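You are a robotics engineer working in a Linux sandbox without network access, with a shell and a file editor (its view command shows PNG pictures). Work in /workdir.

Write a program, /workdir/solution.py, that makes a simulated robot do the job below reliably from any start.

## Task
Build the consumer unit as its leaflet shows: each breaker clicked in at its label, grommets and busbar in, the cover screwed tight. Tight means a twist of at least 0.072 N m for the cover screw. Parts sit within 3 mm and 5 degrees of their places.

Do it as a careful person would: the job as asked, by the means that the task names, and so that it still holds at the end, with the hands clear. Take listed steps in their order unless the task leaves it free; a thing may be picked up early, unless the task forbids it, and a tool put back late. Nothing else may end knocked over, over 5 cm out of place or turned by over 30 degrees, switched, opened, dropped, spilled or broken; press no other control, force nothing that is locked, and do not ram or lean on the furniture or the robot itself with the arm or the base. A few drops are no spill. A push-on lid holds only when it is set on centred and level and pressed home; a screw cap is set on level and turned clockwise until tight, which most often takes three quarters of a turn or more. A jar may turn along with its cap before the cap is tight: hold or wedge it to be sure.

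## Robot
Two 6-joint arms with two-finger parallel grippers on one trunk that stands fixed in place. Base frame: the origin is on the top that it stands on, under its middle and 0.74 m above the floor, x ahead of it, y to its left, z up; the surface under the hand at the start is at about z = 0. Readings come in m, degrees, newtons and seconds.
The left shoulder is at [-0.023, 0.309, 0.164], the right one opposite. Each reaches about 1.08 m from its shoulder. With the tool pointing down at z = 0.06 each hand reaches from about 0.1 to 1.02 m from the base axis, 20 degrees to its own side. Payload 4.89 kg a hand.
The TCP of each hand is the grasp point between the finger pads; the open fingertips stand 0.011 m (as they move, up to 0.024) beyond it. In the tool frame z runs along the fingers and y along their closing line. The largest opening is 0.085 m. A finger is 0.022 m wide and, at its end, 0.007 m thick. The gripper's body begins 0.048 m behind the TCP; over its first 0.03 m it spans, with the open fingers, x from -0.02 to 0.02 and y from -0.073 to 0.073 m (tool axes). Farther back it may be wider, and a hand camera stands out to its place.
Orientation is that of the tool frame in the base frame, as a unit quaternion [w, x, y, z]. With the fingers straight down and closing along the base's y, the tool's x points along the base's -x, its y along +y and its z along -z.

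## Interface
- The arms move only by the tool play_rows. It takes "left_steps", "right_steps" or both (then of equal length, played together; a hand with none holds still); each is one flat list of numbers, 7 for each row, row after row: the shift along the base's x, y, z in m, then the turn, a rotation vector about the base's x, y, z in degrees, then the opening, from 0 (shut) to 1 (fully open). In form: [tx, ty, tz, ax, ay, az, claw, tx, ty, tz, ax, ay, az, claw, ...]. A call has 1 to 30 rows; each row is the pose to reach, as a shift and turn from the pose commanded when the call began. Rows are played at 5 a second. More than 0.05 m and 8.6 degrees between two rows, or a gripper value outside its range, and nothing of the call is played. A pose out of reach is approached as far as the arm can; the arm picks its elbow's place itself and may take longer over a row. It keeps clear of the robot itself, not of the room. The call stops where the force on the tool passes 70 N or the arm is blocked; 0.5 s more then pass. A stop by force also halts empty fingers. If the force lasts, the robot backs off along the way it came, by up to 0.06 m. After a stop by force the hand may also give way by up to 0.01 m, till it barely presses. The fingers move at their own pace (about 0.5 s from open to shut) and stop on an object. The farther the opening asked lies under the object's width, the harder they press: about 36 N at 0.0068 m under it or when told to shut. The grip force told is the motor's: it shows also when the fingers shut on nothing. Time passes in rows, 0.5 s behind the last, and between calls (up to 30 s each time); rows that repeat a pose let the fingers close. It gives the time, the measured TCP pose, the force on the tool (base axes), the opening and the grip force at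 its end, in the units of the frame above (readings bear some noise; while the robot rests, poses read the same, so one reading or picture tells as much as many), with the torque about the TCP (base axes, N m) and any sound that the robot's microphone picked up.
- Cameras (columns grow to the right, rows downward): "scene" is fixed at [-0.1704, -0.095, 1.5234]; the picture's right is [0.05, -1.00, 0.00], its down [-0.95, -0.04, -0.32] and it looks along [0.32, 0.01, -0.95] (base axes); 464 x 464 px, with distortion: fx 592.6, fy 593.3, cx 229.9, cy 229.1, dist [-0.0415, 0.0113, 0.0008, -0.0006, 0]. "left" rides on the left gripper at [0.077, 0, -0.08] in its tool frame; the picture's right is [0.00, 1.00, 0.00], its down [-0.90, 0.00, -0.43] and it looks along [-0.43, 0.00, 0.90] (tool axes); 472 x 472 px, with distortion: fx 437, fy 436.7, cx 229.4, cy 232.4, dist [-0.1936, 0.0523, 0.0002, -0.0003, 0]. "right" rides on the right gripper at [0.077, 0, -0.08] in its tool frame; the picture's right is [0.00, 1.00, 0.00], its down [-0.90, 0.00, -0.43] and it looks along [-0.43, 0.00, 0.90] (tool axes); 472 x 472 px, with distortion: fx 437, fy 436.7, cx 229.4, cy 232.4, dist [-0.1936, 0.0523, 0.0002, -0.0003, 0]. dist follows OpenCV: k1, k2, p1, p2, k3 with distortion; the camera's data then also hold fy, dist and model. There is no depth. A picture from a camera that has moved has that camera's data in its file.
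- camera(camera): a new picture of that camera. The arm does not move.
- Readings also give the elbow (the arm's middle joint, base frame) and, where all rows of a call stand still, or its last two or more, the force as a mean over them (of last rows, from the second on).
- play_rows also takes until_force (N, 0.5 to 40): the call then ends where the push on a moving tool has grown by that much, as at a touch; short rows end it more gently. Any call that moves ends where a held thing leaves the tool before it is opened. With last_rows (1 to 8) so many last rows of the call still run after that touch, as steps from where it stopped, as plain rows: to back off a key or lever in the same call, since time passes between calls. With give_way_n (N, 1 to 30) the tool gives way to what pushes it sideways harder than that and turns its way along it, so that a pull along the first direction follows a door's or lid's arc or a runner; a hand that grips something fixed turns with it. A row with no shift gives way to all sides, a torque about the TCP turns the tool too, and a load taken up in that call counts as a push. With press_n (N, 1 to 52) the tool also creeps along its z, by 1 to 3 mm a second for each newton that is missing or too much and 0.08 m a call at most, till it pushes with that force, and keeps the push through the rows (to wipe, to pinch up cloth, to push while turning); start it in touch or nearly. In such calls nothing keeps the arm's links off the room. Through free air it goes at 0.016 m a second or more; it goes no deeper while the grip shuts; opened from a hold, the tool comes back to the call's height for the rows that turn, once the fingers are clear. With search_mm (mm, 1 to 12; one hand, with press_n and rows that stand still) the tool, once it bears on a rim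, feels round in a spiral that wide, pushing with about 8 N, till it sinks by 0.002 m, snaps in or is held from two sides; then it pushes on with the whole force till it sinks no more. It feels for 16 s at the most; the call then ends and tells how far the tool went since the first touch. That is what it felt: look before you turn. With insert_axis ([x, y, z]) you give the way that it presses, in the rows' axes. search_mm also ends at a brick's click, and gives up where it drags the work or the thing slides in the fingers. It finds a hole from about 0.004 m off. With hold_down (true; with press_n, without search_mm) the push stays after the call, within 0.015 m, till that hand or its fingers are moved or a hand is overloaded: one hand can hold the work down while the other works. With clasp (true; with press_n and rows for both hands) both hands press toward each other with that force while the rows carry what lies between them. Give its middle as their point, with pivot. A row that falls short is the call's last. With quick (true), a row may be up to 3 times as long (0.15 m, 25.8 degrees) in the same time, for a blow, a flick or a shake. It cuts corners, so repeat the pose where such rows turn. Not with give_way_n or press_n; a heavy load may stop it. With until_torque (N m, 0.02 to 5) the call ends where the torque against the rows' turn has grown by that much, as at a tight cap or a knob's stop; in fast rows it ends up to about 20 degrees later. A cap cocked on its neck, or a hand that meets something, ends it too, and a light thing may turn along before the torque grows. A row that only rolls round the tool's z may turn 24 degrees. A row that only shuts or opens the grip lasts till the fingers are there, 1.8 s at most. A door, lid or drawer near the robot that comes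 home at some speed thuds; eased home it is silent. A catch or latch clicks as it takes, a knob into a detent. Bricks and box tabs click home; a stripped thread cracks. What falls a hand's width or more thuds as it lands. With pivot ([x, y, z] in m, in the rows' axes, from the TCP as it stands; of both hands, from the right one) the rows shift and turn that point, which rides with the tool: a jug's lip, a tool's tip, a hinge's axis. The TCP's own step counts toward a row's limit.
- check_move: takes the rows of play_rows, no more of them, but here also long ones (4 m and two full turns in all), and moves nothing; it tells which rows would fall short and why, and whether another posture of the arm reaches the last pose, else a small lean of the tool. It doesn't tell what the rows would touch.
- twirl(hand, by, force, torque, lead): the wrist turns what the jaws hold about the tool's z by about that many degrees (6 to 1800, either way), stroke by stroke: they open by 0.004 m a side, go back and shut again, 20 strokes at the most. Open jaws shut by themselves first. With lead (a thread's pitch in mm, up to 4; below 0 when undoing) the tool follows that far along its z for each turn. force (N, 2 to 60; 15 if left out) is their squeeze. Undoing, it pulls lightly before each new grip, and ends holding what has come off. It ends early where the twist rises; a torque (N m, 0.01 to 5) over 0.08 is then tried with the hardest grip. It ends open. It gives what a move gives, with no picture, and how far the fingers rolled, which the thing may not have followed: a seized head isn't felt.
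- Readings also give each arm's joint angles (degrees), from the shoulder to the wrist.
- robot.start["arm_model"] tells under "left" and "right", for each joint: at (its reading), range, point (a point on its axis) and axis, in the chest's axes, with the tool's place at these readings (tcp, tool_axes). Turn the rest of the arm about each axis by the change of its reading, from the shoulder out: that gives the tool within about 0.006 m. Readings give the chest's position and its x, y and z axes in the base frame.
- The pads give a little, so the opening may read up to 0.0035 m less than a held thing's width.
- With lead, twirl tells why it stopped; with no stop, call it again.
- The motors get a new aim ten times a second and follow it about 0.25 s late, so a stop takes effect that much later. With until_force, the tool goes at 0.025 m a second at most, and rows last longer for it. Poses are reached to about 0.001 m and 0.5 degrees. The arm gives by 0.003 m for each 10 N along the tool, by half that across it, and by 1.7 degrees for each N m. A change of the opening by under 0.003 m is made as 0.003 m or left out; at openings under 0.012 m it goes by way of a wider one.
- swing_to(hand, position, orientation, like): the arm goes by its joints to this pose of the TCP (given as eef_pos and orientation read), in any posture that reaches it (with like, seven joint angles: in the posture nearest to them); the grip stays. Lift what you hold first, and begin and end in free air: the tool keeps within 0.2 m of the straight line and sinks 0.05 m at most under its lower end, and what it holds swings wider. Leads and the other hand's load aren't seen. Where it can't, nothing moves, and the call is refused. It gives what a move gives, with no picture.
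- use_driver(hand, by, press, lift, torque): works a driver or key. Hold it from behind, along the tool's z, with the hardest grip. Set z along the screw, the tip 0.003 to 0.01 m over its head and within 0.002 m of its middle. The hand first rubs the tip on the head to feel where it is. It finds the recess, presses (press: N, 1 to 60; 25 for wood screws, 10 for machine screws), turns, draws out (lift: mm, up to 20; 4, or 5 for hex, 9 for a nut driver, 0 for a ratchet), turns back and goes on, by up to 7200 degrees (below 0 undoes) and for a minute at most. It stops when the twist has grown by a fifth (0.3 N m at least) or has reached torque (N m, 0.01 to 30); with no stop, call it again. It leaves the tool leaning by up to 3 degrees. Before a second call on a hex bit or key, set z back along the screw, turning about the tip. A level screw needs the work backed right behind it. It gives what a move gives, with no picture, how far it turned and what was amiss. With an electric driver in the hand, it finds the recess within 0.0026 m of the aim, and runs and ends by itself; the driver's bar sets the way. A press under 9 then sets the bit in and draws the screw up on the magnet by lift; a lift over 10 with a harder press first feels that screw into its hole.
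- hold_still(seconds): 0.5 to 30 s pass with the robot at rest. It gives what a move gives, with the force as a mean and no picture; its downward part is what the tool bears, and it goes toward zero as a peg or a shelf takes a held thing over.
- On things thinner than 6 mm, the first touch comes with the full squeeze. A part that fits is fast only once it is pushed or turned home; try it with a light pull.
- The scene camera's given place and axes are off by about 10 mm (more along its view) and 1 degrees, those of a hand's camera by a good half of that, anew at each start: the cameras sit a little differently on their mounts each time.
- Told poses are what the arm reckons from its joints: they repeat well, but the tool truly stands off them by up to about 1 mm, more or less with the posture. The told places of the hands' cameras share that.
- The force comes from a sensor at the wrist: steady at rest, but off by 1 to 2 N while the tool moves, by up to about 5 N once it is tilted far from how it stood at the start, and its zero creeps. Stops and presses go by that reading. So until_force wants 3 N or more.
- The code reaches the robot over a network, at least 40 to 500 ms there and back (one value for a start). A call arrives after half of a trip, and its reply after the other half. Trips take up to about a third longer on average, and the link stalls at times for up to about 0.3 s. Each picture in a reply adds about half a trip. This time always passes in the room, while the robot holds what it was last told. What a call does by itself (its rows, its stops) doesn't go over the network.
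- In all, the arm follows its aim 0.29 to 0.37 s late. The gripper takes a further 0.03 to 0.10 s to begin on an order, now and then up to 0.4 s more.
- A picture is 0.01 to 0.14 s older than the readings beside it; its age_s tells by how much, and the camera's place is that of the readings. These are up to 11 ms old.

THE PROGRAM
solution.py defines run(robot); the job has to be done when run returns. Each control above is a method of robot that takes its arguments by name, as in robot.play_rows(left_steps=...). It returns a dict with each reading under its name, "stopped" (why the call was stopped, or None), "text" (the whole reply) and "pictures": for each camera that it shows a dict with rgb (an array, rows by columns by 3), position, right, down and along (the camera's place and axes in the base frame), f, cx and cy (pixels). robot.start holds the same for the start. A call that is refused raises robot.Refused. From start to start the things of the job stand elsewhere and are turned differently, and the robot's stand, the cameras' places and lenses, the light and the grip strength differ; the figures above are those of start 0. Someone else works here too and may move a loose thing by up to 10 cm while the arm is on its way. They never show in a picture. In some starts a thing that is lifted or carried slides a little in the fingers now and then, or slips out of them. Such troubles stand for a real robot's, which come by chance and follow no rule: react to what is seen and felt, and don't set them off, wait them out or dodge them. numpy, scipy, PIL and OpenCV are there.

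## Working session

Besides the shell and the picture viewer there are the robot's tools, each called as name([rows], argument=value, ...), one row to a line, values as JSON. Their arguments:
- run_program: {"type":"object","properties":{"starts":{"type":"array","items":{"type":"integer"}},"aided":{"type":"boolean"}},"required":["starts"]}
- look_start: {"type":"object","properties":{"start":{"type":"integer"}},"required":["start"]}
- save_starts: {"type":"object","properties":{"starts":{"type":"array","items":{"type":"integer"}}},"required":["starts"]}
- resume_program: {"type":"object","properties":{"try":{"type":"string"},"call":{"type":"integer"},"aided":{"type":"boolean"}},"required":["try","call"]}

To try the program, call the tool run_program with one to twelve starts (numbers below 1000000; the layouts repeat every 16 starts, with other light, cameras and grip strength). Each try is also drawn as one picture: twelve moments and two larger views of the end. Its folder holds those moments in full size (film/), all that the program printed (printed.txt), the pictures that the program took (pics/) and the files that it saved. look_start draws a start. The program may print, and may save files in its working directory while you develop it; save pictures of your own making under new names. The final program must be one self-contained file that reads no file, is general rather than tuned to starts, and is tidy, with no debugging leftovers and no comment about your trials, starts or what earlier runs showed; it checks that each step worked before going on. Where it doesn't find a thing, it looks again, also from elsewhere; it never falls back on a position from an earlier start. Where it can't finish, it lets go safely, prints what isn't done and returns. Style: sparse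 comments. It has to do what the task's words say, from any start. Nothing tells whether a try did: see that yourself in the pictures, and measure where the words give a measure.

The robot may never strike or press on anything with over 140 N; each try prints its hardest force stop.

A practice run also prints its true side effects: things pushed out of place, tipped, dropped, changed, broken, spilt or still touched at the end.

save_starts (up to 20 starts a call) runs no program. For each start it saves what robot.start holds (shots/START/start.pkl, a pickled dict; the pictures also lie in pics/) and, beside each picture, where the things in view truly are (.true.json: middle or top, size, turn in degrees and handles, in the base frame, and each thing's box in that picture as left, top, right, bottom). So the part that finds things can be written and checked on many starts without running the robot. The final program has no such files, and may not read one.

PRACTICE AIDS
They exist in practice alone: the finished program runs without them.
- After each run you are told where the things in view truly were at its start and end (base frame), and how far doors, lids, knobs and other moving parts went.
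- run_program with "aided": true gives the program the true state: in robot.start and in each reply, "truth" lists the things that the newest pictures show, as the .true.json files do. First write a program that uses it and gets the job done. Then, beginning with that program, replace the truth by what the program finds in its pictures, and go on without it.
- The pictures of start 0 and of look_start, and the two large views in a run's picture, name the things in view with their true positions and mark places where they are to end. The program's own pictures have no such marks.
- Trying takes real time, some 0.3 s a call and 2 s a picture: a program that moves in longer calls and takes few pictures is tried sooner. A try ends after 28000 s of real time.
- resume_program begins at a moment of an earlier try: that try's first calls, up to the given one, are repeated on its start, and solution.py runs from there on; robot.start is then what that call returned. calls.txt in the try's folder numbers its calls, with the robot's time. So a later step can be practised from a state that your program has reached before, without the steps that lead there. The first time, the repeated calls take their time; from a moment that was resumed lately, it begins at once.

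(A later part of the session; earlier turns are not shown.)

run_program(starts=[185,186,187,188,189,190,191,192])

```text
start 185: the program ran to its end; ended at 1367 s after 497 calls; force stops 0; side effects: none; picture: runs/066_start185/film.png
truly, at the start (base frame, m): comb busbar middle [0.182, -0.067, 0.005], turned 8.0 degrees; cable grommet middle [0.073, 0.223, 0.015], turned -156.0 degrees; cable grommet middle [0.128, 0.14, 0.015], turned -91.0 degrees; cable grommet middle [0.175, 0.071, 0.015], turned -124.0 degrees; consumer unit cover middle [0.378, 0.325, 0.013], turned -85.0 degrees; earth leakage breaker middle [0.158, -0.141, 0.018], turned -133.0 degrees; oven breaker middle [0.144, -0.228, 0.041], turned -75.0 degrees; hob breaker middle [0.299, -0.155, 0.041], turned -84.0 degrees; socket breaker middle [0.348, -0.307, 0.041], turned -100.0 degrees; fan breaker middle [0.267, -0.227, 0.041], turned -111.0 degrees; lighting breaker middle [0.387, -0.253, 0.041], turned -68.0 degrees; electric cross screwdriver middle [0.508, -0.229, 0.159], turned -71.0 degrees; consumer unit leaflet middle [0.602, 0.105, 0.133], turned -88.0 degrees; tool block middle [0.509, -0.229, 0.035], turned -71.0 degrees; box leaflet middle [0.831, -0.14, 0.133], turned 90.0 degrees
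truly, at the end (base frame, m): cable grommet middle [0.429, -0.025, 0.067], turned -89.0 degrees; cable grommet middle [0.428, 0.036, 0.067], turned -90.0 degrees; cable grommet middle [0.429, 0.096, 0.067], turned -89.0 degrees; consumer unit cover middle [0.355, 0.035, 0.09], turned -90.0 degrees; main switch middle [0.355, 0.107, 0.058], turned -90.0 degrees; earth leakage breaker middle [0.355, 0.071, 0.058], turned -90.0 degrees; oven breaker middle [0.355, 0.044, 0.058], turned -90.0 degrees; hob breaker middle [0.355, 0.026, 0.058], turned -90.0 degrees; socket breaker middle [0.355, 0.008, 0.058], turned -90.0 degrees; fan breaker middle [0.355, -0.01, 0.058], turned -90.0 degrees; lighting breaker middle [0.355, -0.028, 0.058], turned -90.0 degrees; blanking piece middle [0.355, -0.046, 0.053], turned 90.0 degrees; cover screw middle [0.355, -0.069, 0.081], turned 168.0 degrees; cover screw middle [0.355, 0.139, 0.081], turned -55.0 degrees
truly, parts that move: way bar (green end pushed in: it drives in; red: o slides from -5 (shut) to 5 (open) mm: 5 at the start, 5 to 5 on the way, 5 at the end; electric cross screwdriver shaft turns from 0 (shut) to 360 (open) degrees: 0 at the start, 0 to 0 on the way, 0 at the end
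The consumer unit is built.

start 186: the program ran to its end; ended at 1333 s after 489 calls; force stops 0; side effects: none; picture: runs/066_start186/film.png
truly, at the start (base frame, m): comb busbar middle [0.16, -0.05, 0.014], turned 83.0 degrees; cable grommet middle [0.12, 0.23, 0.015], turned 90.0 degrees; cable grommet middle [0.11, 0.147, 0.015], turned 113.0 degrees; cable grommet middle [0.247, 0.092, 0.015], turned -47.0 degrees; consumer unit cover middle [0.341, 0.286, 0.013], turned -90.0 degrees; main switch middle [0.09, -0.161, 0.018], turned -116.0 degrees; earth leakage breaker middle [0.252, -0.164, 0.041], turned -163.0 degrees; oven breaker middle [0.189, -0.317, 0.041], turned -96.0 degrees; hob breaker middle [0.387, -0.206, 0.041], turned -110.0 degrees; socket breaker middle [0.396, -0.415, 0.041], turned -59.0 degrees; fan breaker middle [0.342, -0.299, 0.041], turned -92.0 degrees; lighting breaker middle [0.266, -0.253, 0.041], turned -101.0 degrees; blanking piece middle [0.266, -0.397, 0.036], turned -78.0 degrees; electric cross screwdriver middle [0.482, -0.29, 0.159], turned -84.0 degrees; way bar (green end pushed in: it drives in; red: o middle [0.478, -0.291, 0.108], slid to 0.005 (shut -0.005, open 0.005); electric cross screwdriver shaft middle [0.483, -0.29, 0.055], turned to 0.0 degrees (shut 0.0, open 360.0)
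truly, at the end (base frame, m): consumer unit cover middle [0.355, -0.015, 0.09], turned -90.0 degrees; main switch middle [0.355, 0.057, 0.058], turned -90.0 degrees; earth leakage breaker middle [0.355, 0.021, 0.058], turned -90.0 degrees; oven breaker middle [0.355, -0.006, 0.058], turned -90.0 degrees; hob breaker middle [0.355, -0.024, 0.058], turned -90.0 degrees; socket breaker middle [0.355, -0.042, 0.058], turned -89.0 degrees; fan breaker middle [0.355, -0.06, 0.058], turned -89.0 degrees; lighting breaker middle [0.355, -0.078, 0.058], turned -89.0 degrees; blanking piece middle [0.355, -0.096, 0.053], turned 90.0 degrees; cover screw middle [0.355, -0.119, 0.081], turned 139.0 degrees
truly, parts that move: way bar (green end pushed in: it drives in; red: o slides from -5 (shut) to 5 (open) mm: 5 at the start, 5 to 5 on the way, 5 at the end; electric cross screwdriver shaft turns from 0 (shut) to 360 (open) degrees: 0 at the start, 0 to 0 on the way, 0 at the end
The consumer unit is built.

start 187: the program ran to its end; ended at 1340 s after 491 calls; force stops 0; side effects: none; picture: runs/066_start187/film.png
truly, at the start (base frame, m): comb busbar middle [0.094, -0.014, 0.014], turned -74.0 degrees; cable grommet middle [0.047, 0.107, 0.015], turned 104.0 degrees; cable grommet middle [0.147, 0.28, 0.015], turned 123.0 degrees; cable grommet middle [0.147, 0.209, 0.015], turned -80.0 degrees; consumer unit cover middle [0.362, 0.267, 0.013], turned -96.0 degrees; main switch middle [0.482, -0.426, 0.018], turned 27.0 degrees; earth leakage breaker middle [0.142, -0.157, 0.018], turned 19.0 degrees; oven breaker middle [0.306, -0.311, 0.041], turned -82.0 degrees; hob breaker middle [0.361, -0.208, 0.041], turned -70.0 degrees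; socket breaker middle [0.328, -0.422, 0.041], turned -95.0 degrees; fan breaker middle [0.186, -0.273, 0.041], turned -108.0 degrees; lighting breaker middle [0.392, -0.271, 0.041], turned -89.0 degrees; blanking piece middle [0.186, -0.333, 0.036], turned -109.0 degrees; cover screw middle [0.245, 0.405, 0.003], turned 84.0 degrees; cover screw middle [0.237, 0.284, 0.004], turned -153.0 degrees; electric cross screwdriver middle [0.491, -0.283, 0.159], turned -101.0 degrees
truly, at the end (base frame, m): cable grommet middle [0.429, 0.045, 0.067], turned 90.0 degrees; cable grommet middle [0.429, -0.075, 0.067], turned 90.0 degrees; cable grommet middle [0.429, -0.015, 0.067], turned -90.0 degrees; consumer unit cover middle [0.355, -0.015, 0.09], turned -90.0 degrees; main switch middle [0.355, 0.057, 0.058], turned -90.0 degrees; earth leakage breaker middle [0.355, 0.021, 0.058], turned -90.0 degrees; oven breaker middle [0.355, -0.006, 0.058], turned -90.0 degrees; hob breaker middle [0.355, -0.024, 0.058], turned -90.0 degrees; socket breaker middle [0.355, -0.042, 0.058], turned -90.0 degrees; fan breaker middle [0.355, -0.06, 0.058], turned -90.0 degrees; lighting breaker middle [0.355, -0.078, 0.058], turned -90.0 degrees; blanking piece middle [0.355, -0.096, 0.053], turned 90.0 degrees; cover screw middle [0.355, -0.119, 0.081], turned 137.0 degrees; cover screw middle [0.355, 0.089, 0.081], turned -43.0 degrees
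truly, parts that move: way bar (green end pushed in: it drives in; red: o slides from -5 (shut) to 5 (open) mm: 5 at the start, 5 to 5 on the way, 5 at the end
The consumer unit is built.

start 188: the program ran to its end; ended at 1678 s after 580 calls; force stops 0; side effects: none; picture: runs/066_start188/film.png
truly, at the start (base frame, m): comb busbar middle [0.129, -0.042, 0.014], turned -33.0 degrees; cable grommet middle [0.097, 0.177, 0.015], turned -2.0 degrees; cable grommet middle [0.175, 0.155, 0.015], turned -164.0 degrees; cable grommet middle [0.101, 0.025, 0.015], turned -148.0 degrees; consumer unit cover middle [0.373, 0.295, 0.013], turned -108.0 degrees; main switch middle [0.359, -0.318, 0.041], turned -87.0 degrees; earth leakage breaker middle [0.15, -0.212, 0.018], turned 172.0 degrees; oven breaker middle [0.183, -0.326, 0.041], turned -97.0 degrees; hob breaker middle [0.369, -0.203, 0.041], turned -87.0 degrees; socket breaker middle [0.355, -0.419, 0.041], turned -91.0 degrees; fan breaker middle [0.253, -0.274, 0.041], turned -96.0 degrees; lighting breaker middle [0.422, -0.264, 0.041], turned -89.0 degrees; blanking piece middle [0.336, -0.382, 0.036], turned -89.0 degrees; cover screw middle [0.182, 0.401, 0.003], turned 50.0 degrees; electric cross screwdriver middle [0.523, -0.306, 0.159], turned -94.0 degrees; way bar (green end pushed in: it drives in; red: o middle [0.519, -0.305, 0.108], slid to 0.005 (shut -0.005, open 0.005)
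truly, at the end (base frame, m): consumer unit cover middle [0.355, -0.015, 0.09], turned -90.0 degrees; main switch middle [0.355, 0.057, 0.058], turned -90.0 degrees; cover screw middle [0.355, -0.119, 0.081], turned 79.0 degrees
truly, parts that move: way bar (green end pushed in: it drives in; red: o slides from -5 (shut) to 5 (open) mm: 5 at the start, 5 to 5 on the way, 5 at the end; electric cross screwdriver shaft turns from 0 (shut) to 360 (open) degrees: 0 at the start, 0 to 0 on the way, 0 at the end
The consumer unit is built.

start 189: the program ran to its end; ended at 1763 s after 606 calls; force stops 0; side effects: none; picture: runs/066_start189/film.png
truly, at the start (base frame, m): comb busbar middle [0.21, -0.021, 0.021], turned -90.0 degrees; cable grommet middle [0.052, 0.154, 0.015], turned -49.0 degrees; cable grommet middle [0.292, 0.17, 0.015], turned 26.0 degrees; cable grommet middle [0.21, 0.1, 0.023], turned -90.0 degrees; consumer unit cover middle [0.415, 0.359, 0.013], turned 7.0 degrees; main switch middle [0.283, -0.449, 0.018], turned -133.0 degrees; earth leakage breaker middle [0.151, -0.184, 0.018], turned -108.0 degrees; oven breaker middle [0.228, -0.316, 0.041], turned -82.0 degrees; hob breaker middle [0.257, -0.184, 0.041], turned -102.0 degrees; socket breaker middle [0.353, -0.312, 0.041], turned -103.0 degrees; fan breaker middle [0.258, -0.228, 0.041], turned -89.0 degrees; lighting breaker middle [0.359, -0.204, 0.041], turned -96.0 degrees; electric cross screwdriver middle [0.49, -0.275, 0.159], turned -123.0 degrees; way bar (green end pushed in: it drives in; red: o middle [0.486, -0.273, 0.108], slid to 0.005 (shut -0.005, open 0.005); electric cross screwdriver shaft middle [0.491, -0.276, 0.055],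 turned to 0.0 degrees (shut 0.0, open 360.0); tool block middle [0.491, -0.276, 0.035], turned -123.0 degrees
truly, at the end (base frame, m): cable grommet middle [0.428, 0.046, 0.067], turned -91.0 degrees; cable grommet middle [0.429, -0.075, 0.067], turned 90.0 degrees; cable grommet middle [0.429, -0.015, 0.067], turned -90.0 degrees; consumer unit cover middle [0.355, -0.015, 0.09], turned -90.0 degrees; main switch middle [0.355, 0.057, 0.058], turned -90.0 degrees; earth leakage breaker middle [0.355, 0.021, 0.058], turned -90.0 degrees; oven breaker middle [0.355, -0.006, 0.058], turned -90.0 degrees; hob breaker middle [0.355, -0.024, 0.058], turned -90.0 degrees; socket breaker middle [0.355, -0.042, 0.058], turned -90.0 degrees; fan breaker middle [0.355, -0.06, 0.058], turned -90.0 degrees; lighting breaker middle [0.355, -0.078, 0.058], turned -90.0 degrees; blanking piece middle [0.355, -0.096, 0.053], turned 90.0 degrees; cover screw middle [0.355, 0.089, 0.081], turned -69.0 degrees
truly, parts that move: way bar (green end pushed in: it drives in; red: o slides from -5 (shut) to 5 (open) mm: 5 at the start, 5 to 5 on the way, 5 at the end; electric cross screwdriver shaft turns from 0 (shut) to 360 (open) degrees: 0 at the start, 0 to 0 on the way, 0 at the end
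The consumer unit is built.

start 190: the program ran to its end; ended at 1321 s after 480 calls; force stops 0; side effects: none; picture: runs/066_start190/film.png
truly, at the start (base frame, m): comb busbar middle [0.125, -0.204, 0.014], turned 132.0 degrees; cable grommet middle [0.118, -0.012, 0.015], turned -158.0 degrees; cable grommet middle [0.176, -0.111, 0.015], turned -113.0 degrees; cable grommet middle [0.06, -0.169, 0.015], turned -105.0 degrees; consumer unit cover middle [0.378, 0.077, 0.013], turned 113.0 degrees; main switch middle [0.414, -0.521, 0.041], turned -89.0 degrees; earth leakage breaker middle [0.216, -0.383, 0.018], turned 176.0 degrees; oven breaker middle [0.203, -0.524, 0.041], turned -82.0 degrees; hob breaker middle [0.438, -0.411, 0.041], turned -84.0 degrees; socket breaker middle [0.388, -0.582, 0.041], turned -112.0 degrees; lighting breaker middle [0.362, -0.46, 0.041], turned -96.0 degrees; blanking piece middle [0.246, -0.582, 0.036], turned -92.0 degrees; consumer unit leaflet middle [0.612, -0.16, 0.133], turned -89.0 degrees
truly, at the end (base frame, m): comb busbar middle [0.321, -0.233, 0.068], turned -90.0 degrees; consumer unit cover middle [0.355, -0.215, 0.09], turned -90.0 degrees; main switch middle [0.355, -0.143, 0.058], turned -90.0 degrees; earth leakage breaker middle [0.355, -0.179, 0.058], turned -90.0 degrees; oven breaker middle [0.355, -0.206, 0.058], turned -90.0 degrees; hob breaker middle [0.355, -0.224, 0.058], turned -90.0 degrees; socket breaker middle [0.355, -0.242, 0.058], turned -90.0 degrees; fan breaker middle [0.355, -0.26, 0.058], turned -90.0 degrees; lighting breaker middle [0.355, -0.278, 0.058], turned -90.0 degrees; blanking piece middle [0.355, -0.296, 0.053], turned 90.0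 degrees
truly, parts that move: way bar (green end pushed in: it drives in; red: o slides from -5 (shut) to 5 (open) mm: 5 at the start, 5 to 5 on the way, 5 at the end; electric cross screwdriver shaft turns from 0 (shut) to 360 (open) degrees: 0 at the start, -4624.2 to 0 on the way, -4624.2 at the end
The consumer unit is built.

start 191: the program ran to its end; ended at 1227 s after 452 calls; force stops 0; side effects: none; picture: runs/066_start191/film.png
truly, at the start (base frame, m): comb busbar middle [0.187, -0.122, 0.014], turned -179.0 degrees; cable grommet middle [0.077, 0.11, 0.015], turned 39.0 degrees; cable grommet middle [0.131, 0.148, 0.015], turned 77.0 degrees; cable grommet middle [0.111, 0.058, 0.015], turned -94.0 degrees; consumer unit cover middle [0.355, 0.27, 0.013], turned -90.0 degrees; main switch middle [0.359, -0.322, 0.041], turned -94.0 degrees; earth leakage breaker middle [0.031, -0.141, 0.018], turned -66.0 degrees; oven breaker middle [0.143, -0.272, 0.041], turned -69.0 degrees; hob breaker middle [0.495, -0.175, 0.041], turned -89.0 degrees; socket breaker middle [0.255, -0.414, 0.041], turned -81.0 degrees; fan breaker middle [0.269, -0.196, 0.041], turned -106.0 degrees; lighting breaker middle [0.381, -0.22, 0.041], turned -94.0 degrees; blanking piece middle [0.213, -0.36, 0.036], turned -81.0 degrees; cover screw middle [0.165, 0.241, 0.003], turned -104.0 degrees; electric cross screwdriver middle [0.517, -0.307, 0.159], turned -112.0 degrees; consumer unit leaflet middle [0.564, 0.064, 0.133], turned -91.0 degrees
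truly, at the end (base frame, m): cable grommet middle [0.429, -0.015, 0.067], turned 90.0 degrees; cable grommet middle [0.429, -0.075, 0.067], turned 90.0 degrees; cable grommet middle [0.429, 0.045, 0.067], turned -90.0 degrees; consumer unit cover middle [0.355, -0.015, 0.09], turned -90.0 degrees; main switch middle [0.355, 0.057, 0.058], turned -89.0 degrees; earth leakage breaker middle [0.355, 0.021, 0.058], turned -90.0 degrees; oven breaker middle [0.355, -0.006, 0.058], turned -90.0 degrees; hob breaker middle [0.355, -0.024, 0.058], turned -90.0 degrees; socket breaker middle [0.355, -0.042, 0.058], turned -90.0 degrees; fan breaker middle [0.355, -0.06, 0.058], turned -90.0 degrees; lighting breaker middle [0.355, -0.078, 0.058], turned -90.0 degrees; blanking piece middle [0.355, -0.096, 0.053], turned 90.0 degrees; cover screw middle [0.355, -0.119, 0.081], turned 141.0 degrees; cover screw middle [0.355, 0.089, 0.081], turned -45.0 degrees
truly, parts that move: way bar (green end pushed in: it drives in; red: o slides from -5 (shut) to 5 (open) mm: 5 at the start, 5 to 5 on the way, 5 at the end; electric cross screwdriver shaft turns from 0 (shut) to 360 (open) degrees: 0 at the start, 0 to 0 on the way, 0 at the end
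The consumer unit is built.

start 192: the program ran to its end; ended at 1414 s after 451 calls; force stops 0; side effects: none; picture: runs/066_start192/film.png
truly, at the start (base frame, m): comb busbar middle [0.121, 0.03, 0.014], turned 97.0 degrees; cable grommet middle [0.248, 0.208, 0.015], turned -46.0 degrees; cable grommet middle [0.084, 0.134, 0.015], turned -62.0 degrees; cable grommet middle [0.175, 0.102, 0.015], turned 36.0 degrees; consumer unit cover middle [0.376, 0.268, 0.013], turned -92.0 degrees; main switch middle [0.485, -0.407, 0.018], turned 166.0 degrees; earth leakage breaker middle [0.183, -0.152, 0.018], turned 86.0 degrees; oven breaker middle [0.184, -0.325, 0.041], turned -94.0 degrees; hob breaker middle [0.436, -0.18, 0.041], turned -83.0 degrees; socket breaker middle [0.371, -0.32, 0.041], turned -82.0 degrees; fan breaker middle [0.188, -0.236, 0.041], turned -96.0 degrees; lighting breaker middle [0.303, -0.24, 0.041], turned -104.0 degrees; blanking piece middle [0.235, -0.376, 0.036], turned -106.0 degrees; electric cross screwdriver middle [0.492, -0.271, 0.159], turned -72.0 degrees; way bar (green end pushed in: it drives in; red: o middle [0.488, -0.273, 0.108], slid to 0.005 (shut -0.005, open 0.005); electric cross screwdriver shaft middle [0.493, -0.271, 0.055], turned to 0.0 degrees (shut 0.0, open 360.0)
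truly, at the end (base frame, m): consumer unit cover middle [0.355, -0.015, 0.09], turned -90.0 degrees; main switch middle [0.355, 0.057, 0.058], turned -90.0 degrees; earth leakage breaker middle [0.355, 0.021, 0.058], turned -90.0 degrees; oven breaker middle [0.355, -0.006, 0.058], turned -90.0 degrees; hob breaker middle [0.355, -0.024, 0.058], turned -90.0 degrees; socket breaker middle [0.355, -0.042, 0.058], turned -90.0 degrees; fan breaker middle [0.355, -0.06, 0.058], turned -90.0 degrees; lighting breaker middle [0.355, -0.078, 0.058], turned -90.0 degrees; blanking piece middle [0.355, -0.096, 0.053], turned 90.0 degrees; cover screw middle [0.176, 0.471, 0.003], turned -19.0 degrees; cover screw middle [0.131, 0.235, 0.003], turned 109.0 degrees
truly, parts that move: way bar (green end pushed in: it drives in; red: o slides from -5 (shut) to 5 (open) mm: 5 at the start, 5 to 5 on the way, 5 at the end; electric cross screwdriver shaft turns from 0 (shut) to 360 (open) degrees: 0 at the start, 0 to 0 on the way, 0 at the end
Stopped: no hand can get at the screw. Not done: screw 1, screw 2, tightening.
```

View /workdir/runs/066_start192/film.png

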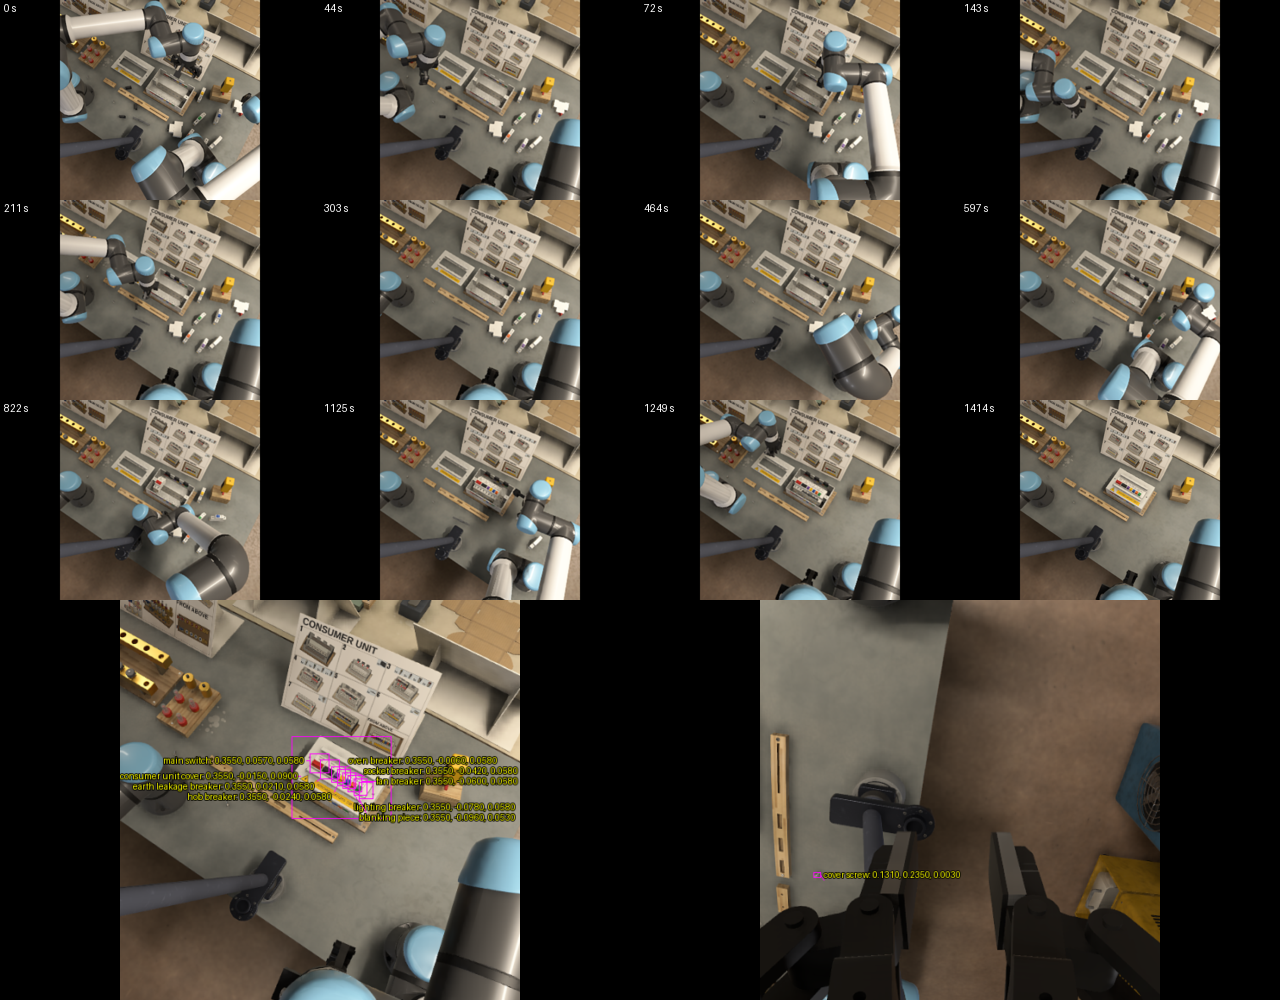

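```bash
cd /workdir; tail -50 runs/066_start192/calls.txt; ls runs/066_start192/pics | tail -40; cat src/i_plan.py; cat dev/mk.sh
```

```text
402 1245.0 s camera
403 1249.0 s play_rows
404 1249.2 s camera
405 1251.7 s play_rows
406 1255.1 s play_rows
407 1255.3 s camera
408 1257.0 s play_rows
409 1262.3 s play_rows
410 1265.0 s play_rows
411 1265.2 s camera
412 1267.0 s play_rows
413 1270.3 s play_rows
414 1272.7 s play_rows
415 1273.9 s play_rows
416 1276.3 s play_rows
417 1280.5 s play_rows
418 1280.6 s camera
419 1286.4 s play_rows
420 1293.5 s play_rows
421 1296.7 s play_rows
422 1296.9 s camera
423 1302.9 s play_rows
424 1304.5 s play_rows
425 1304.7 s camera
426 1318.0 s play_rows
427 1320.0 s play_rows
428 1320.1 s camera
429 1323.9 s play_rows
430 1326.7 s play_rows
431 1326.8 s camera
432 1329.1 s play_rows
433 1334.2 s play_rows
434 1345.5 s play_rows
435 1347.7 s play_rows
436 1347.9 s camera
437 1351.6 s play_rows
438 1354.4 s play_rows
439 1354.6 s camera
440 1356.8 s play_rows
441 1361.9 s play_rows
442 1375.2 s play_rows
443 1376.4 s play_rows
444 1381.2 s play_rows
445 1381.4 s camera
446 1389.1 s play_rows
447 1391.9 s play_rows
448 1392.0 s camera
449 1394.3 s play_rows
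450 1403.3 s play_rows
451 1414.1 s play_rows
417_left.json
417_left.png
420_left.json
420_left.png
424_left.json
424_left.png
434_left.json
434_left.png
436_left.json
436_left.png
439_left.json
439_left.png
444_left.json
444_left.png
451_left.json
451_left.png
454_left.json
454_left.png
457_left.json
457_left.png
461_left.json
461_left.png
468_left.json
468_left.png
472_right.json
472_right.png
475_right.json
475_right.png
479_right.json
479_right.png
482_right.json
482_right.png
487_right.json
487_right.png
490_right.json
490_right.png
496_left.json
496_left.png
500_left.json
500_left.png


# ---------------------------------------------------------------- choosing a hand and a grip

CARRY_Z = 0.112


def approach(tool):
    """The pose from which the hand comes in along its fingers."""
    return tool @ shift(z=-max(0.08, (0.13 - tool[2, 3]) / max(-tool[2, 2], 0.5)))


def hoist(shape, T, tool):
    """The tool pose that takes a part at T clear of all that stands on the table."""
    if shape is SCREW and T[2, 3] < 0.02:
        return approach(tool)
    return shift(z=max(0.025, CARRY_Z - carry(T, shape.corners)[:, 2].min())) @ tool


class Move:
    """Taking a part with this arm and grip to a target: a pose on the table, or at last one in the box's frame."""

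    def __init__(self, cost, arm, grip, target, final):
        self.cost, self.arm, self.grip, self.target, self.final = cost, arm, grip, target, final


# Least clearances, to the room and to the robot. The hand's model has room to spare, so the last ones may still do.
ROOMY, SETTING, USUAL, TIGHT = (0.008, 0.008), (0.005, 0.004), (0.002, 0.001), (0.0005, 0.001)
SQUEEZE, BOLD = (0.0003, -0.003), (-0.006, -0.008)
STEEP, RUBBING = 0.45, 20


def is_at(T, goal):
    far, angle = apart(T, goal)
    return far < 0.0025 and angle < 3


def downward(grip, T):
    return -(T @ grip.T)[2, 2]


class Planner:
    def __init__(self, bench, part, without=()):
        self.bench, self.part, self.without, self.spaces = bench, part, [part, *without], {}
        self.holds = list(itertools.product(bench.arms, part.kind.grips))

    def space(self, arm, gap):
        if (arm, gap) not in self.spaces:
            self.spaces[arm, gap] = arm.space(gap, without=self.without)
        return self.spaces[arm, gap]

    def cost(self, arm, grip, T, margins=USUAL):
        """How awkward it is to take or leave the part at T like this; infinite where it can't be done."""
        tool = T @ grip.T
        if tool[2, 2] > -0.05 or moved(tool, hand_balls(grip.width - 0.002))[:, 2].min() < 0.0003:
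            return np.inf
        if self.space(arm, grip.opening).of_hand(tool) < margins[0]:
            return np.inf
        if self.space(arm, grip.opening).room.gaps(moved(tool, jaw_balls(grip.width, grip.opening))).min() < -0.0008:
            return np.inf
        top = hoist(self.part.shape, T, tool)
        way = [arm.chain.ik(P, margin=5) for P in (tool, blend(tool, top, 0.025 / apart(tool, top)[0]), top, approach(tool))]
        if any(q is None or q[2] < 18 or not 14 < q[4] < 166 for q in way) or np.ptp(way, axis=0).max() > 70:
            return np.inf
        gaps = np.inf
        for q in way:
            gaps = np.minimum(gaps, self.space(arm, grip.opening).gaps(q))
            if (gaps < [*margins, 0]).any():
                return np.inf
        if min(self.space(arm, grip.opening).of_hand(P) for end in (top, approach(tool)) for P in line(tool, end, 0.015)) < margins[0]:
            return np.inf
        stretch = max(0, 40 - way[0][2]) / 40 + 0.3 * np.linalg.norm(tool[:3, 3] - arm.chain.base)
        rubs = self.space(arm, grip.width).of_hand(tool) < min(0.0003, margins[0])
        tightness = max(0, 1 - min(gaps[0], gaps[1] + 0.003) / 0.01) + np.maximum(-gaps[:2], 0) @ [500, 1000]
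        return tightness + grip.cost + stretch + RUBBING * rubs

    def options(self, T, holds, margins):
        costs = [(self.cost(arm, grip, T, margins), arm, grip) for arm, grip in holds]
        return sorted((c for c in costs if c[0] < np.inf), key=lambda c: c[0])

    def endings(self, places, holds=None, margins=TIGHT):
        """The ways to put the part in one of these places."""
        holds = holds or [hold for hold in self.holds if hold[1].final]
        goals = [place @ turn(rz(360 * k / self.part.ways)) for place in places for k in range(self.part.ways)]
        moves = [Move(cost, arm, grip, goal, True) for goal in goals
                 for cost, arm, grip in self.options(self.bench.box.T @ goal, holds, margins)]
        return [move for move in moves if move.cost < RUBBING] or moves

    def rests(self):
        """The part's ways to lie, beginning with the present one."""
        rests = self.part.kind.rests
        rests = rests + [rest @ HALF_TURN for rest in rests if abs(rest[2, 2]) < 0.1]
        present = max(rests, key=lambda rest: rest[2, :3] @ self.part.T[2, :3])
        return [present] + [rest for rest in rests if rest is not present]

    def spots(self, rest):
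        """Free places on the table, the handiest first."""
        bench, shape = self.bench, self.part.shape
        (_, low), (_, high) = bench.area
        points = np.array(list(itertools.product(np.arange(0.12, 0.56, 0.02), np.arange(low + 0.12, high - 0.12, 0.02), [0.004])))
        specks = [Thing("speck", SCREW, pose(p)) for p in bench.specks + bench.shunned]
        solids = Solids([t for t in bench.obstacles() + bench.stands + specks if t is not self.part])
        free = solids.gaps(np.c_[points, np.zeros(len(points))])
        way = np.linalg.norm(points - self.part.middle, axis=1) + np.linalg.norm(points - bench.box.middle, axis=1)
        rest, tried = pose(-carry(rest, shape.centre) * [1, 1, 0]) @ rest, []
        for k in np.argsort(0.15 * way - np.minimum(free, 0.09)):
            if free[k] > 0.02 and all(np.linalg.norm(points[k] - p) > 0.035 for p in tried):
                tried.append(points[k])
                places = [pose(points[k] * [1, 1, 0], rz(yaw)) @ rest for yaw in range(0, 360, 30)]
                yield [T for T in places if solids.gaps(moved(T, part_balls(shape))).min() > 0.012]

    def landings(self, rest, onward):
        """Spot by spot, the free places from which one of the onward holds, if any are given, can take the part again."""
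        holds = [hold for hold in onward or () if downward(hold[1], rest) > STEEP]
        for places in itertools.islice(self.spots(rest), 30 if holds or onward is None else 0):
            yield [T for T in places if onward is None or any(self.cost(*hold, T, ROOMY) < np.inf for hold in holds)]

    def to_table(self, rest, starts, onward=None):
        """A move to the handiest landing with one of the starts, one of the best if it can be."""
        starts = [start for start in starts if downward(start[2], rest) > STEEP][:16]
        good = sum(start[0] < starts[0][0] + 2.5 for start in starts)
        for some in filter(None, (starts[:good], starts[good:])):
            for places in self.landings(rest, onward):
                moves = [Move(first + cost - downward(grip, T), arm, grip, T, False) for T in places
                         for first, arm, grip in some for cost in [self.cost(arm, grip, T, SETTING)] if cost < np.inf]
                if moves:
                    return min(moves, key=lambda m: m.cost)
        return None

    def feeders(self, onward):
        """The holds that can lay the part down for one of the onward holds."""
        found = []
        for rest in self.rests():
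            places = [T for spot in self.landings(rest, onward) for T in spot]
            found += [hold for hold in self.holds if hold not in found and downward(hold[1], rest) > STEEP
                      and any(self.cost(*hold, T, SETTING) < np.inf for T in places)]
        return found

    def starts(self, margins, failed=()):
        options = self.options(self.part.T, self.holds, margins)
        return [option for option in options if option[1:] not in failed] or [o for o in options if failed.count(o[1:]) < 3]

    def rescue(self, failed):
        """A move to the table by a makeshift grip; the part lands on one of its faces, topples onto one, or stays as it is."""
        part, room = self.part, Solids([t for t in self.bench.obstacles() if t is not self.part])
        fitting = (grip for grip in makeshift_grips(part.shape, part.T)
                   if room.gaps(moved(part.T @ grip.T, hand_balls(grip.opening))).min() > SQUEEZE[0]
                   and not any((np.array(apart(grip.T, tried.T)) < [0.008, 14]).all() for _, tried in failed))
        starts = (start for grip in fitting for start in self.options(part.T, [(arm, grip) for arm in self.bench.arms], SQUEEZE))
        starts = sorted(itertools.islice(starts, 60), key=lambda start: start[0])
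        rests = [rest for rest in self.rests() if any(downward(grip, rest) > STEEP for grip in part.kind.grips)]
        ups = [part.T[2, :3] + share * rest[2, :3] for share in (1.5, 0.7) for rest in rests]
        tipped = [resting(part.shape, aiming(up, X + 0.1 * Y).T) for up in ups if np.linalg.norm(up) > 1]
        aims = list(itertools.product(([hold for hold in self.holds if hold[1].final], self.holds), rests))
        aims += [(None, rest) for rest in rests + tipped + [resting(part.shape, part.T[:3, :3])]]
        self.bench.shunned.append(part.middle)
        return next(filter(None, (self.to_table(rest, starts, onward) for onward, rest in aims)), None)

    def lay_down(self, margins):
        """A move that takes a screw that stands on its head and leaves it on its side."""
        holds, tipped = list(itertools.product(self.bench.arms, shank_grips())), pose(0.0055 * Z, ry(-80)) @ SCREW_ON_HEAD
        places = [self.part.T @ turn(rz(yaw)) for yaw in range(0, 360, 30)]
        self.part.T = min(places, key=lambda T: min(self.cost(*hold, T, margins) for hold in holds))
        return self.to_table(tipped, self.options(self.part.T, holds, margins))

    def next_move(self, places, margins, failed=()):
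        """Straight to one of the places if one grip will do, else to the table, nearer to such a grip."""
        if self.part.shape is SCREW and self.part.T[2, 2] < -0.9:
            return self.lay_down(margins)
        starts, endings = self.starts(margins, failed), self.endings(places) or self.endings(places, margins=margins)
        endings = [end for end in endings if is_at(self.part.T, self.bench.box.T @ end.target)] or endings
        direct = [Move(cost + end.cost, arm, grip, end.target, True)
                  for cost, arm, grip in starts for end in endings if end.arm is arm and end.grip is grip]
        if direct or not starts or self.part.name == "driver":
            return min(direct, key=lambda m: m.cost, default=None)
        onward = list(dict.fromkeys((end.arm, end.grip) for end in endings))
        for level in range(3):
            onward = self.feeders(onward) if level else onward
            for rest in self.rests():
                if move := self.to_table(rest, starts, onward):
                    return move
        return None
#!/bin/bash
# mk.sh [state path] [last step]
cd /workdir
cat src/*.py dev/rec.py > solution.py
if [ -f "$1" ]; then cat "$@" >> solution.py; else
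echo "def run(robot): devrun(robot, '$1' or None, ${2:-99})" >> solution.py; fi
python3 -c "import ast;ast.parse(open('solution.py').read())"
```

```bash
cd /workdir; python3 /tmp/mont.py 066_start192 461,468,472,475,479,482,487,490,496,500; cat /tmp/mont.py; cat dev/rec.py; cat src/e_screw.py
```

```text
import sys,cv2,numpy as np,glob
run=sys.argv[1]; ims=[]
for c in sys.argv[2].split(','):
    f=glob.glob(f'/workdir/runs/{run}/pics/{int(c):03d}_*.png')[0]
    im=cv2.imread(f); im=cv2.resize(im,(320,320),interpolation=cv2.INTER_AREA); cv2.putText(im,c,(5,20),0,.6,(0,255,255),2); ims.append(im)
while len(ims)%5: ims.append(np.zeros_like(ims[0]))
cv2.imwrite('/workdir/v/a.png',np.vstack([np.hstack(ims[i:i+5]) for i in range(0,len(ims),5)]))


# ---- development only: recording
import pickle, time, sys, traceback, glob, os
class Rec:
    def __init__(s, robot, n=0):
        s.r, s.start, s.Refused, s.n = robot, robot.start, robot.Refused, n
        s.f = open('rec.pkl', 'ab'); s.put('start', {}, robot.start); s.log = open('log.txt', 'a'); s.clock = 0; s.truth = robot.start.get('truth')
    def put(s, name, kw, reply):
        r = dict(reply)
        if r.get('pictures'): r['pictures'] = {k: dict(p, rgb=cv2.imencode('.png', np.asarray(p['rgb']))[1]) for k, p in r['pictures'].items()}
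        pickle.dump((name, kw, r), s.f); s.f.flush()
    def __getattr__(s, name):
        if name.startswith('__'): raise AttributeError(name)
        def call(**kw):
            s.n += 1
            try: reply = getattr(s.r, name)(**kw)
            except s.Refused as e:
                s.put(name, kw, {'refused': str(e)}); print(s.n, name, 'REFUSED', e, file=s.log, flush=True); raise
            s.put(name, kw, reply); s.clock = reply.get('clock', s.clock); s.truth = reply.get('truth') or s.truth
            h = next((k[:-6] for k in kw if k.endswith('_steps')), kw.get('hand', kw.get('camera')))
            o = {k: v for k, v in kw.items() if not k.endswith('_steps')}
            t = reply['text']; t = t.split('chest axes')[-1].split('\n', 1)[1:] if 'chest axes' in t else [t]
            print(s.n, s.clock, name, h, len(kw.get(f'{h}_steps', [])) // 7, o, reply.get(f'{h}_eef_pos', ''), reply.get(f'{h}_ft_force', ''), reply.get(f'{h}_finger_gap', ''), ' | '.join(t).replace('\n', ' | ')[:600], file=s.log, flush=True)
            return reply
        return call
def save_state(bench, name):
    r = bench.robot; bench.robot = None
    class P(pickle.Pickler):
        def persistent_id(s, o):
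            if isinstance(o, type) and o.__name__ in globals() and globals()[o.__name__] is o: return ('g', o.__name__)
            if isinstance(o, Kind): return ('k', next(k for k, v in KINDS.items() if v is o))
            if isinstance(o, Shape):
                for k, v in globals().items():
                    if v is o: return ('g', k)
    with open('state_%s_%d.pkl' % (name, r.n), 'wb') as f: P(f).dump(bench)
    bench.robot = r
def load_state(path):
    class U(pickle.Unpickler):
        def persistent_load(s, p): return KINDS[p[1]] if p[0] == 'k' else globals()[p[1]]
    b = U(open(path, 'rb')).load()
    b.__dict__.setdefault('shunned', [])
    for t in b.things: t.__dict__.setdefault('felt', False)
    for a in b.arms: a.__dict__.setdefault('stalls', []); a.__dict__.setdefault('hold', 0.0)
    return b
REC = [None]
def note(*a):
    f = lambda x: np.round(x, 1 if np.abs(x).max() > 3 else 2).tolist() if isinstance(x, np.ndarray) else round(float(x), 4 if abs(x) < .1 else 2) if isinstance(x, (float, np.floating)) else str(x)[:90]
    if REC[0] is not None:
        with open('notes.txt', 'a') as h: print(getattr(REC[0], 'n', ''), *map(f, a), file=h)
def resume(robot, path):
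    """continue from a saved state"""
    path = glob.glob('/workdir/runs/' + path)[0]
    r = REC[0] = Rec(robot, int(path.split('_')[-1][:-4])); b = load_state(path); b.robot = r
    for a in b.arms: a.read(robot.start)
    return r, b
def true_of(r, name, p):
    return min((t for t in r.truth or [] if t['name'] == name), key=lambda t: np.linalg.norm(t['centre'] - p), default=None)
def devrun(robot, path=None, last=99):
    t = time.time()
    if path and ',' in path:
        def off(p):
            b = load_state(glob.glob('/workdir/runs/' + p)[0])
            return sum(np.linalg.norm(a.T[:3, 3] - robot.start[a.name + '_eef_pos']) for a in b.arms)
        path = min(path.split(','), key=off)
    if path: r, b = resume(robot, path); first = int(path.split('state_')[1][:2]) + 1
    else: r = REC[0] = Rec(robot); b = Bench(r); first = 0
    try:
        for k, (name, step) in list(enumerate(steps(b)))[first:last + 1]:
            note('==', k, name, round(r.clock), round(time.time() - t)); step(); save_state(b, '%02d' % k)
        note('== DONE', round(r.clock), round(time.time() - t), round(time.process_time()), __import__('resource').getrusage(0).ru_maxrss // 1000)
    except (Trouble, robot.Refused) as e: note('== FAILED', name, e); print('FAILED', name, e)
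    except Exception: note('== CRASH'); open('crash.txt', 'w').write(traceback.format_exc()); print(traceback.format_exc()[-200:]); return
    if last == 99: Work(b).clear_hands()


# ---------------------------------------------------------------- seeing screws

def screw_outline(T, eye):
    """Points around a screw's silhouette, and the way out at each."""
    sight = unit(carry(inv(T), eye))
    side = unit(np.cross(Z, sight))
    front = np.cross(side, Z) * np.sign(sight[2])
    marks = [(s * r * side + z * Z, s * side) for r, low, high in ((2.25, -13.6, 0), (4.3, 0, 3.8))
             for z in np.arange(low + 0.5, high) for s in (-1, 1)]
    for r, z, way, hidden in ((1.95, -13.8, -1, 0), (3.8, 3.8, 1, 0), (4.3, 0, -1, 2.75)):
        for t in np.arange(0.4 - r, r, 0.9):
            if abs(t) >= hidden:
                d = math.sqrt(r * r - t * t)
                marks.append((t * side - way * d * front + z * Z, t * abs(sight[2]) * side + way * max(d, 0.2 * r) * Z))
    points, out = np.array(marks).transpose(1, 0, 2)
    return carry(T, points * MM), unit(out) @ T[:3, :3].T


def match_screw(poses, shifts, views, others=()):
    """Of these poses and shifts, the one with the best outline, glints within and calm without; and its score."""
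    scores, middle = np.zeros((len(poses), len(shifts))), carry(poses[0], SCREW.centre)
    for view in views:
        light = np.log(view.rgb.mean(2) + 12)
        busy = cv2.GaussianBlur(np.abs(light - cv2.GaussianBlur(light, (0, 0), 1.5)), (0, 0), 0.8)
        chart = np.dstack([cv2.Sobel(light, -1, 1, 0) / 8, cv2.Sobel(light, -1, 0, 1) / 8, busy / (busy + 0.015)])
        slide = (view.project(middle + shifts) - view.project(middle))[:, None]
        scale = view.f[0] * MM / np.linalg.norm(middle - view.T[:3, 3])
        for row, T in zip(scores, poses):
            points, out = screw_outline(T, view.T[:3, 3])
            shown, uv = view.sees(points, others), view.project(points)
            if shown.sum() >= 12:
                uv, out = uv[shown], unit(view.project(points + 1e-4 * out) - uv)[shown]
                on, within, without = (cv2.remap(chart, np.float32(uv + mm * scale * out + slide), None, cv2.INTER_LINEAR)
                                       for mm in (0, -1.2, 1.8))
                step = np.abs((on[..., :2] * out).sum(-1))
                row += (step / (step + 0.04) + 0.5 * (within[..., 2] - without[..., 2])).sum(1) / (0.3 * len(shown) + 0.7 * len(uv))
    i, k = np.unravel_index(scores.argmax(), scores.shape)
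    return pose(shifts[k]) @ poses[i], scores[i, k] / len(views)


def lattice(reach, step):
    ticks = np.arange(-reach, reach + step / 2, step) * MM
    return np.array([(x, y, 0) for x in ticks for y in ticks])


SCREW_LYING, SCREW_ON_HEAD = pose((0, 0, 0.0041), ry(79.5)), pose((0, 0, 0.0038), ry(180))


def loose_screw(near, views, others, reach):
    """The pose and the score of a screw within reach (mm) of a point, on the table or on the cover."""
    def best(rest, yaws):
        rest = shift(z=LID_Z * (near[2] > 0.08)) @ pose(-carry(rest, SCREW.centre) * [1, 1, 0]) @ rest
        T, _ = match_screw([pose(near * [1, 1, 0], rz(a)) @ rest for a in yaws], lattice(reach, 0.6), views, others)
        middle = carry(T, SCREW.centre)
        return match_screw([pose(middle, rz(a)) @ pose(-middle) @ T for a in np.arange(-9, 10, 1.5)], lattice(1, 0.2), views, others)

    lying, standing = best(SCREW_LYING, range(0, 360, 8)), best(SCREW_ON_HEAD, [0])
    note("   lying", lying[1], "standing", standing[1])
    return standing if standing[1] > lying[1] + 0.05 else lying


def glint_on_cover(T, views):
    """The place of a glinting, untinted thing on the open parts of the cover of the box at T, if there is one."""
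    x, y = np.mgrid[-112:113, -71:72]
    grid, charts = carry(T, np.dstack([x * MM, y * MM, np.full(x.shape, LID_Z + 0.002)])), []
    blank = (((np.abs(x) > 93) | (np.abs(y) > 44)) & (np.hypot(np.abs(x) - HOLES[1] / MM, y) > 8)
             & ((y > -47) | (np.abs(x + 78) > -0.6 * (y + 42))))
    for view in views:
        light = np.log(view.sample(view.project(grid)) + 8)
        tint = light[..., 0] - light[..., 2]
        busy = np.abs(light - cv2.GaussianBlur(light, (0, 0), 2))[..., 0] * (tint < np.median(tint) + 0.2)
        charts.append(cv2.GaussianBlur(busy * blank, (0, 0), 3))
    chart = np.median(charts, 0)
    note("dark", chart.max(), x.ravel()[chart.argmax()], y.ravel()[chart.argmax()])
    return grid[chart == chart.max()][:int(chart.max() > 0.05)]
```

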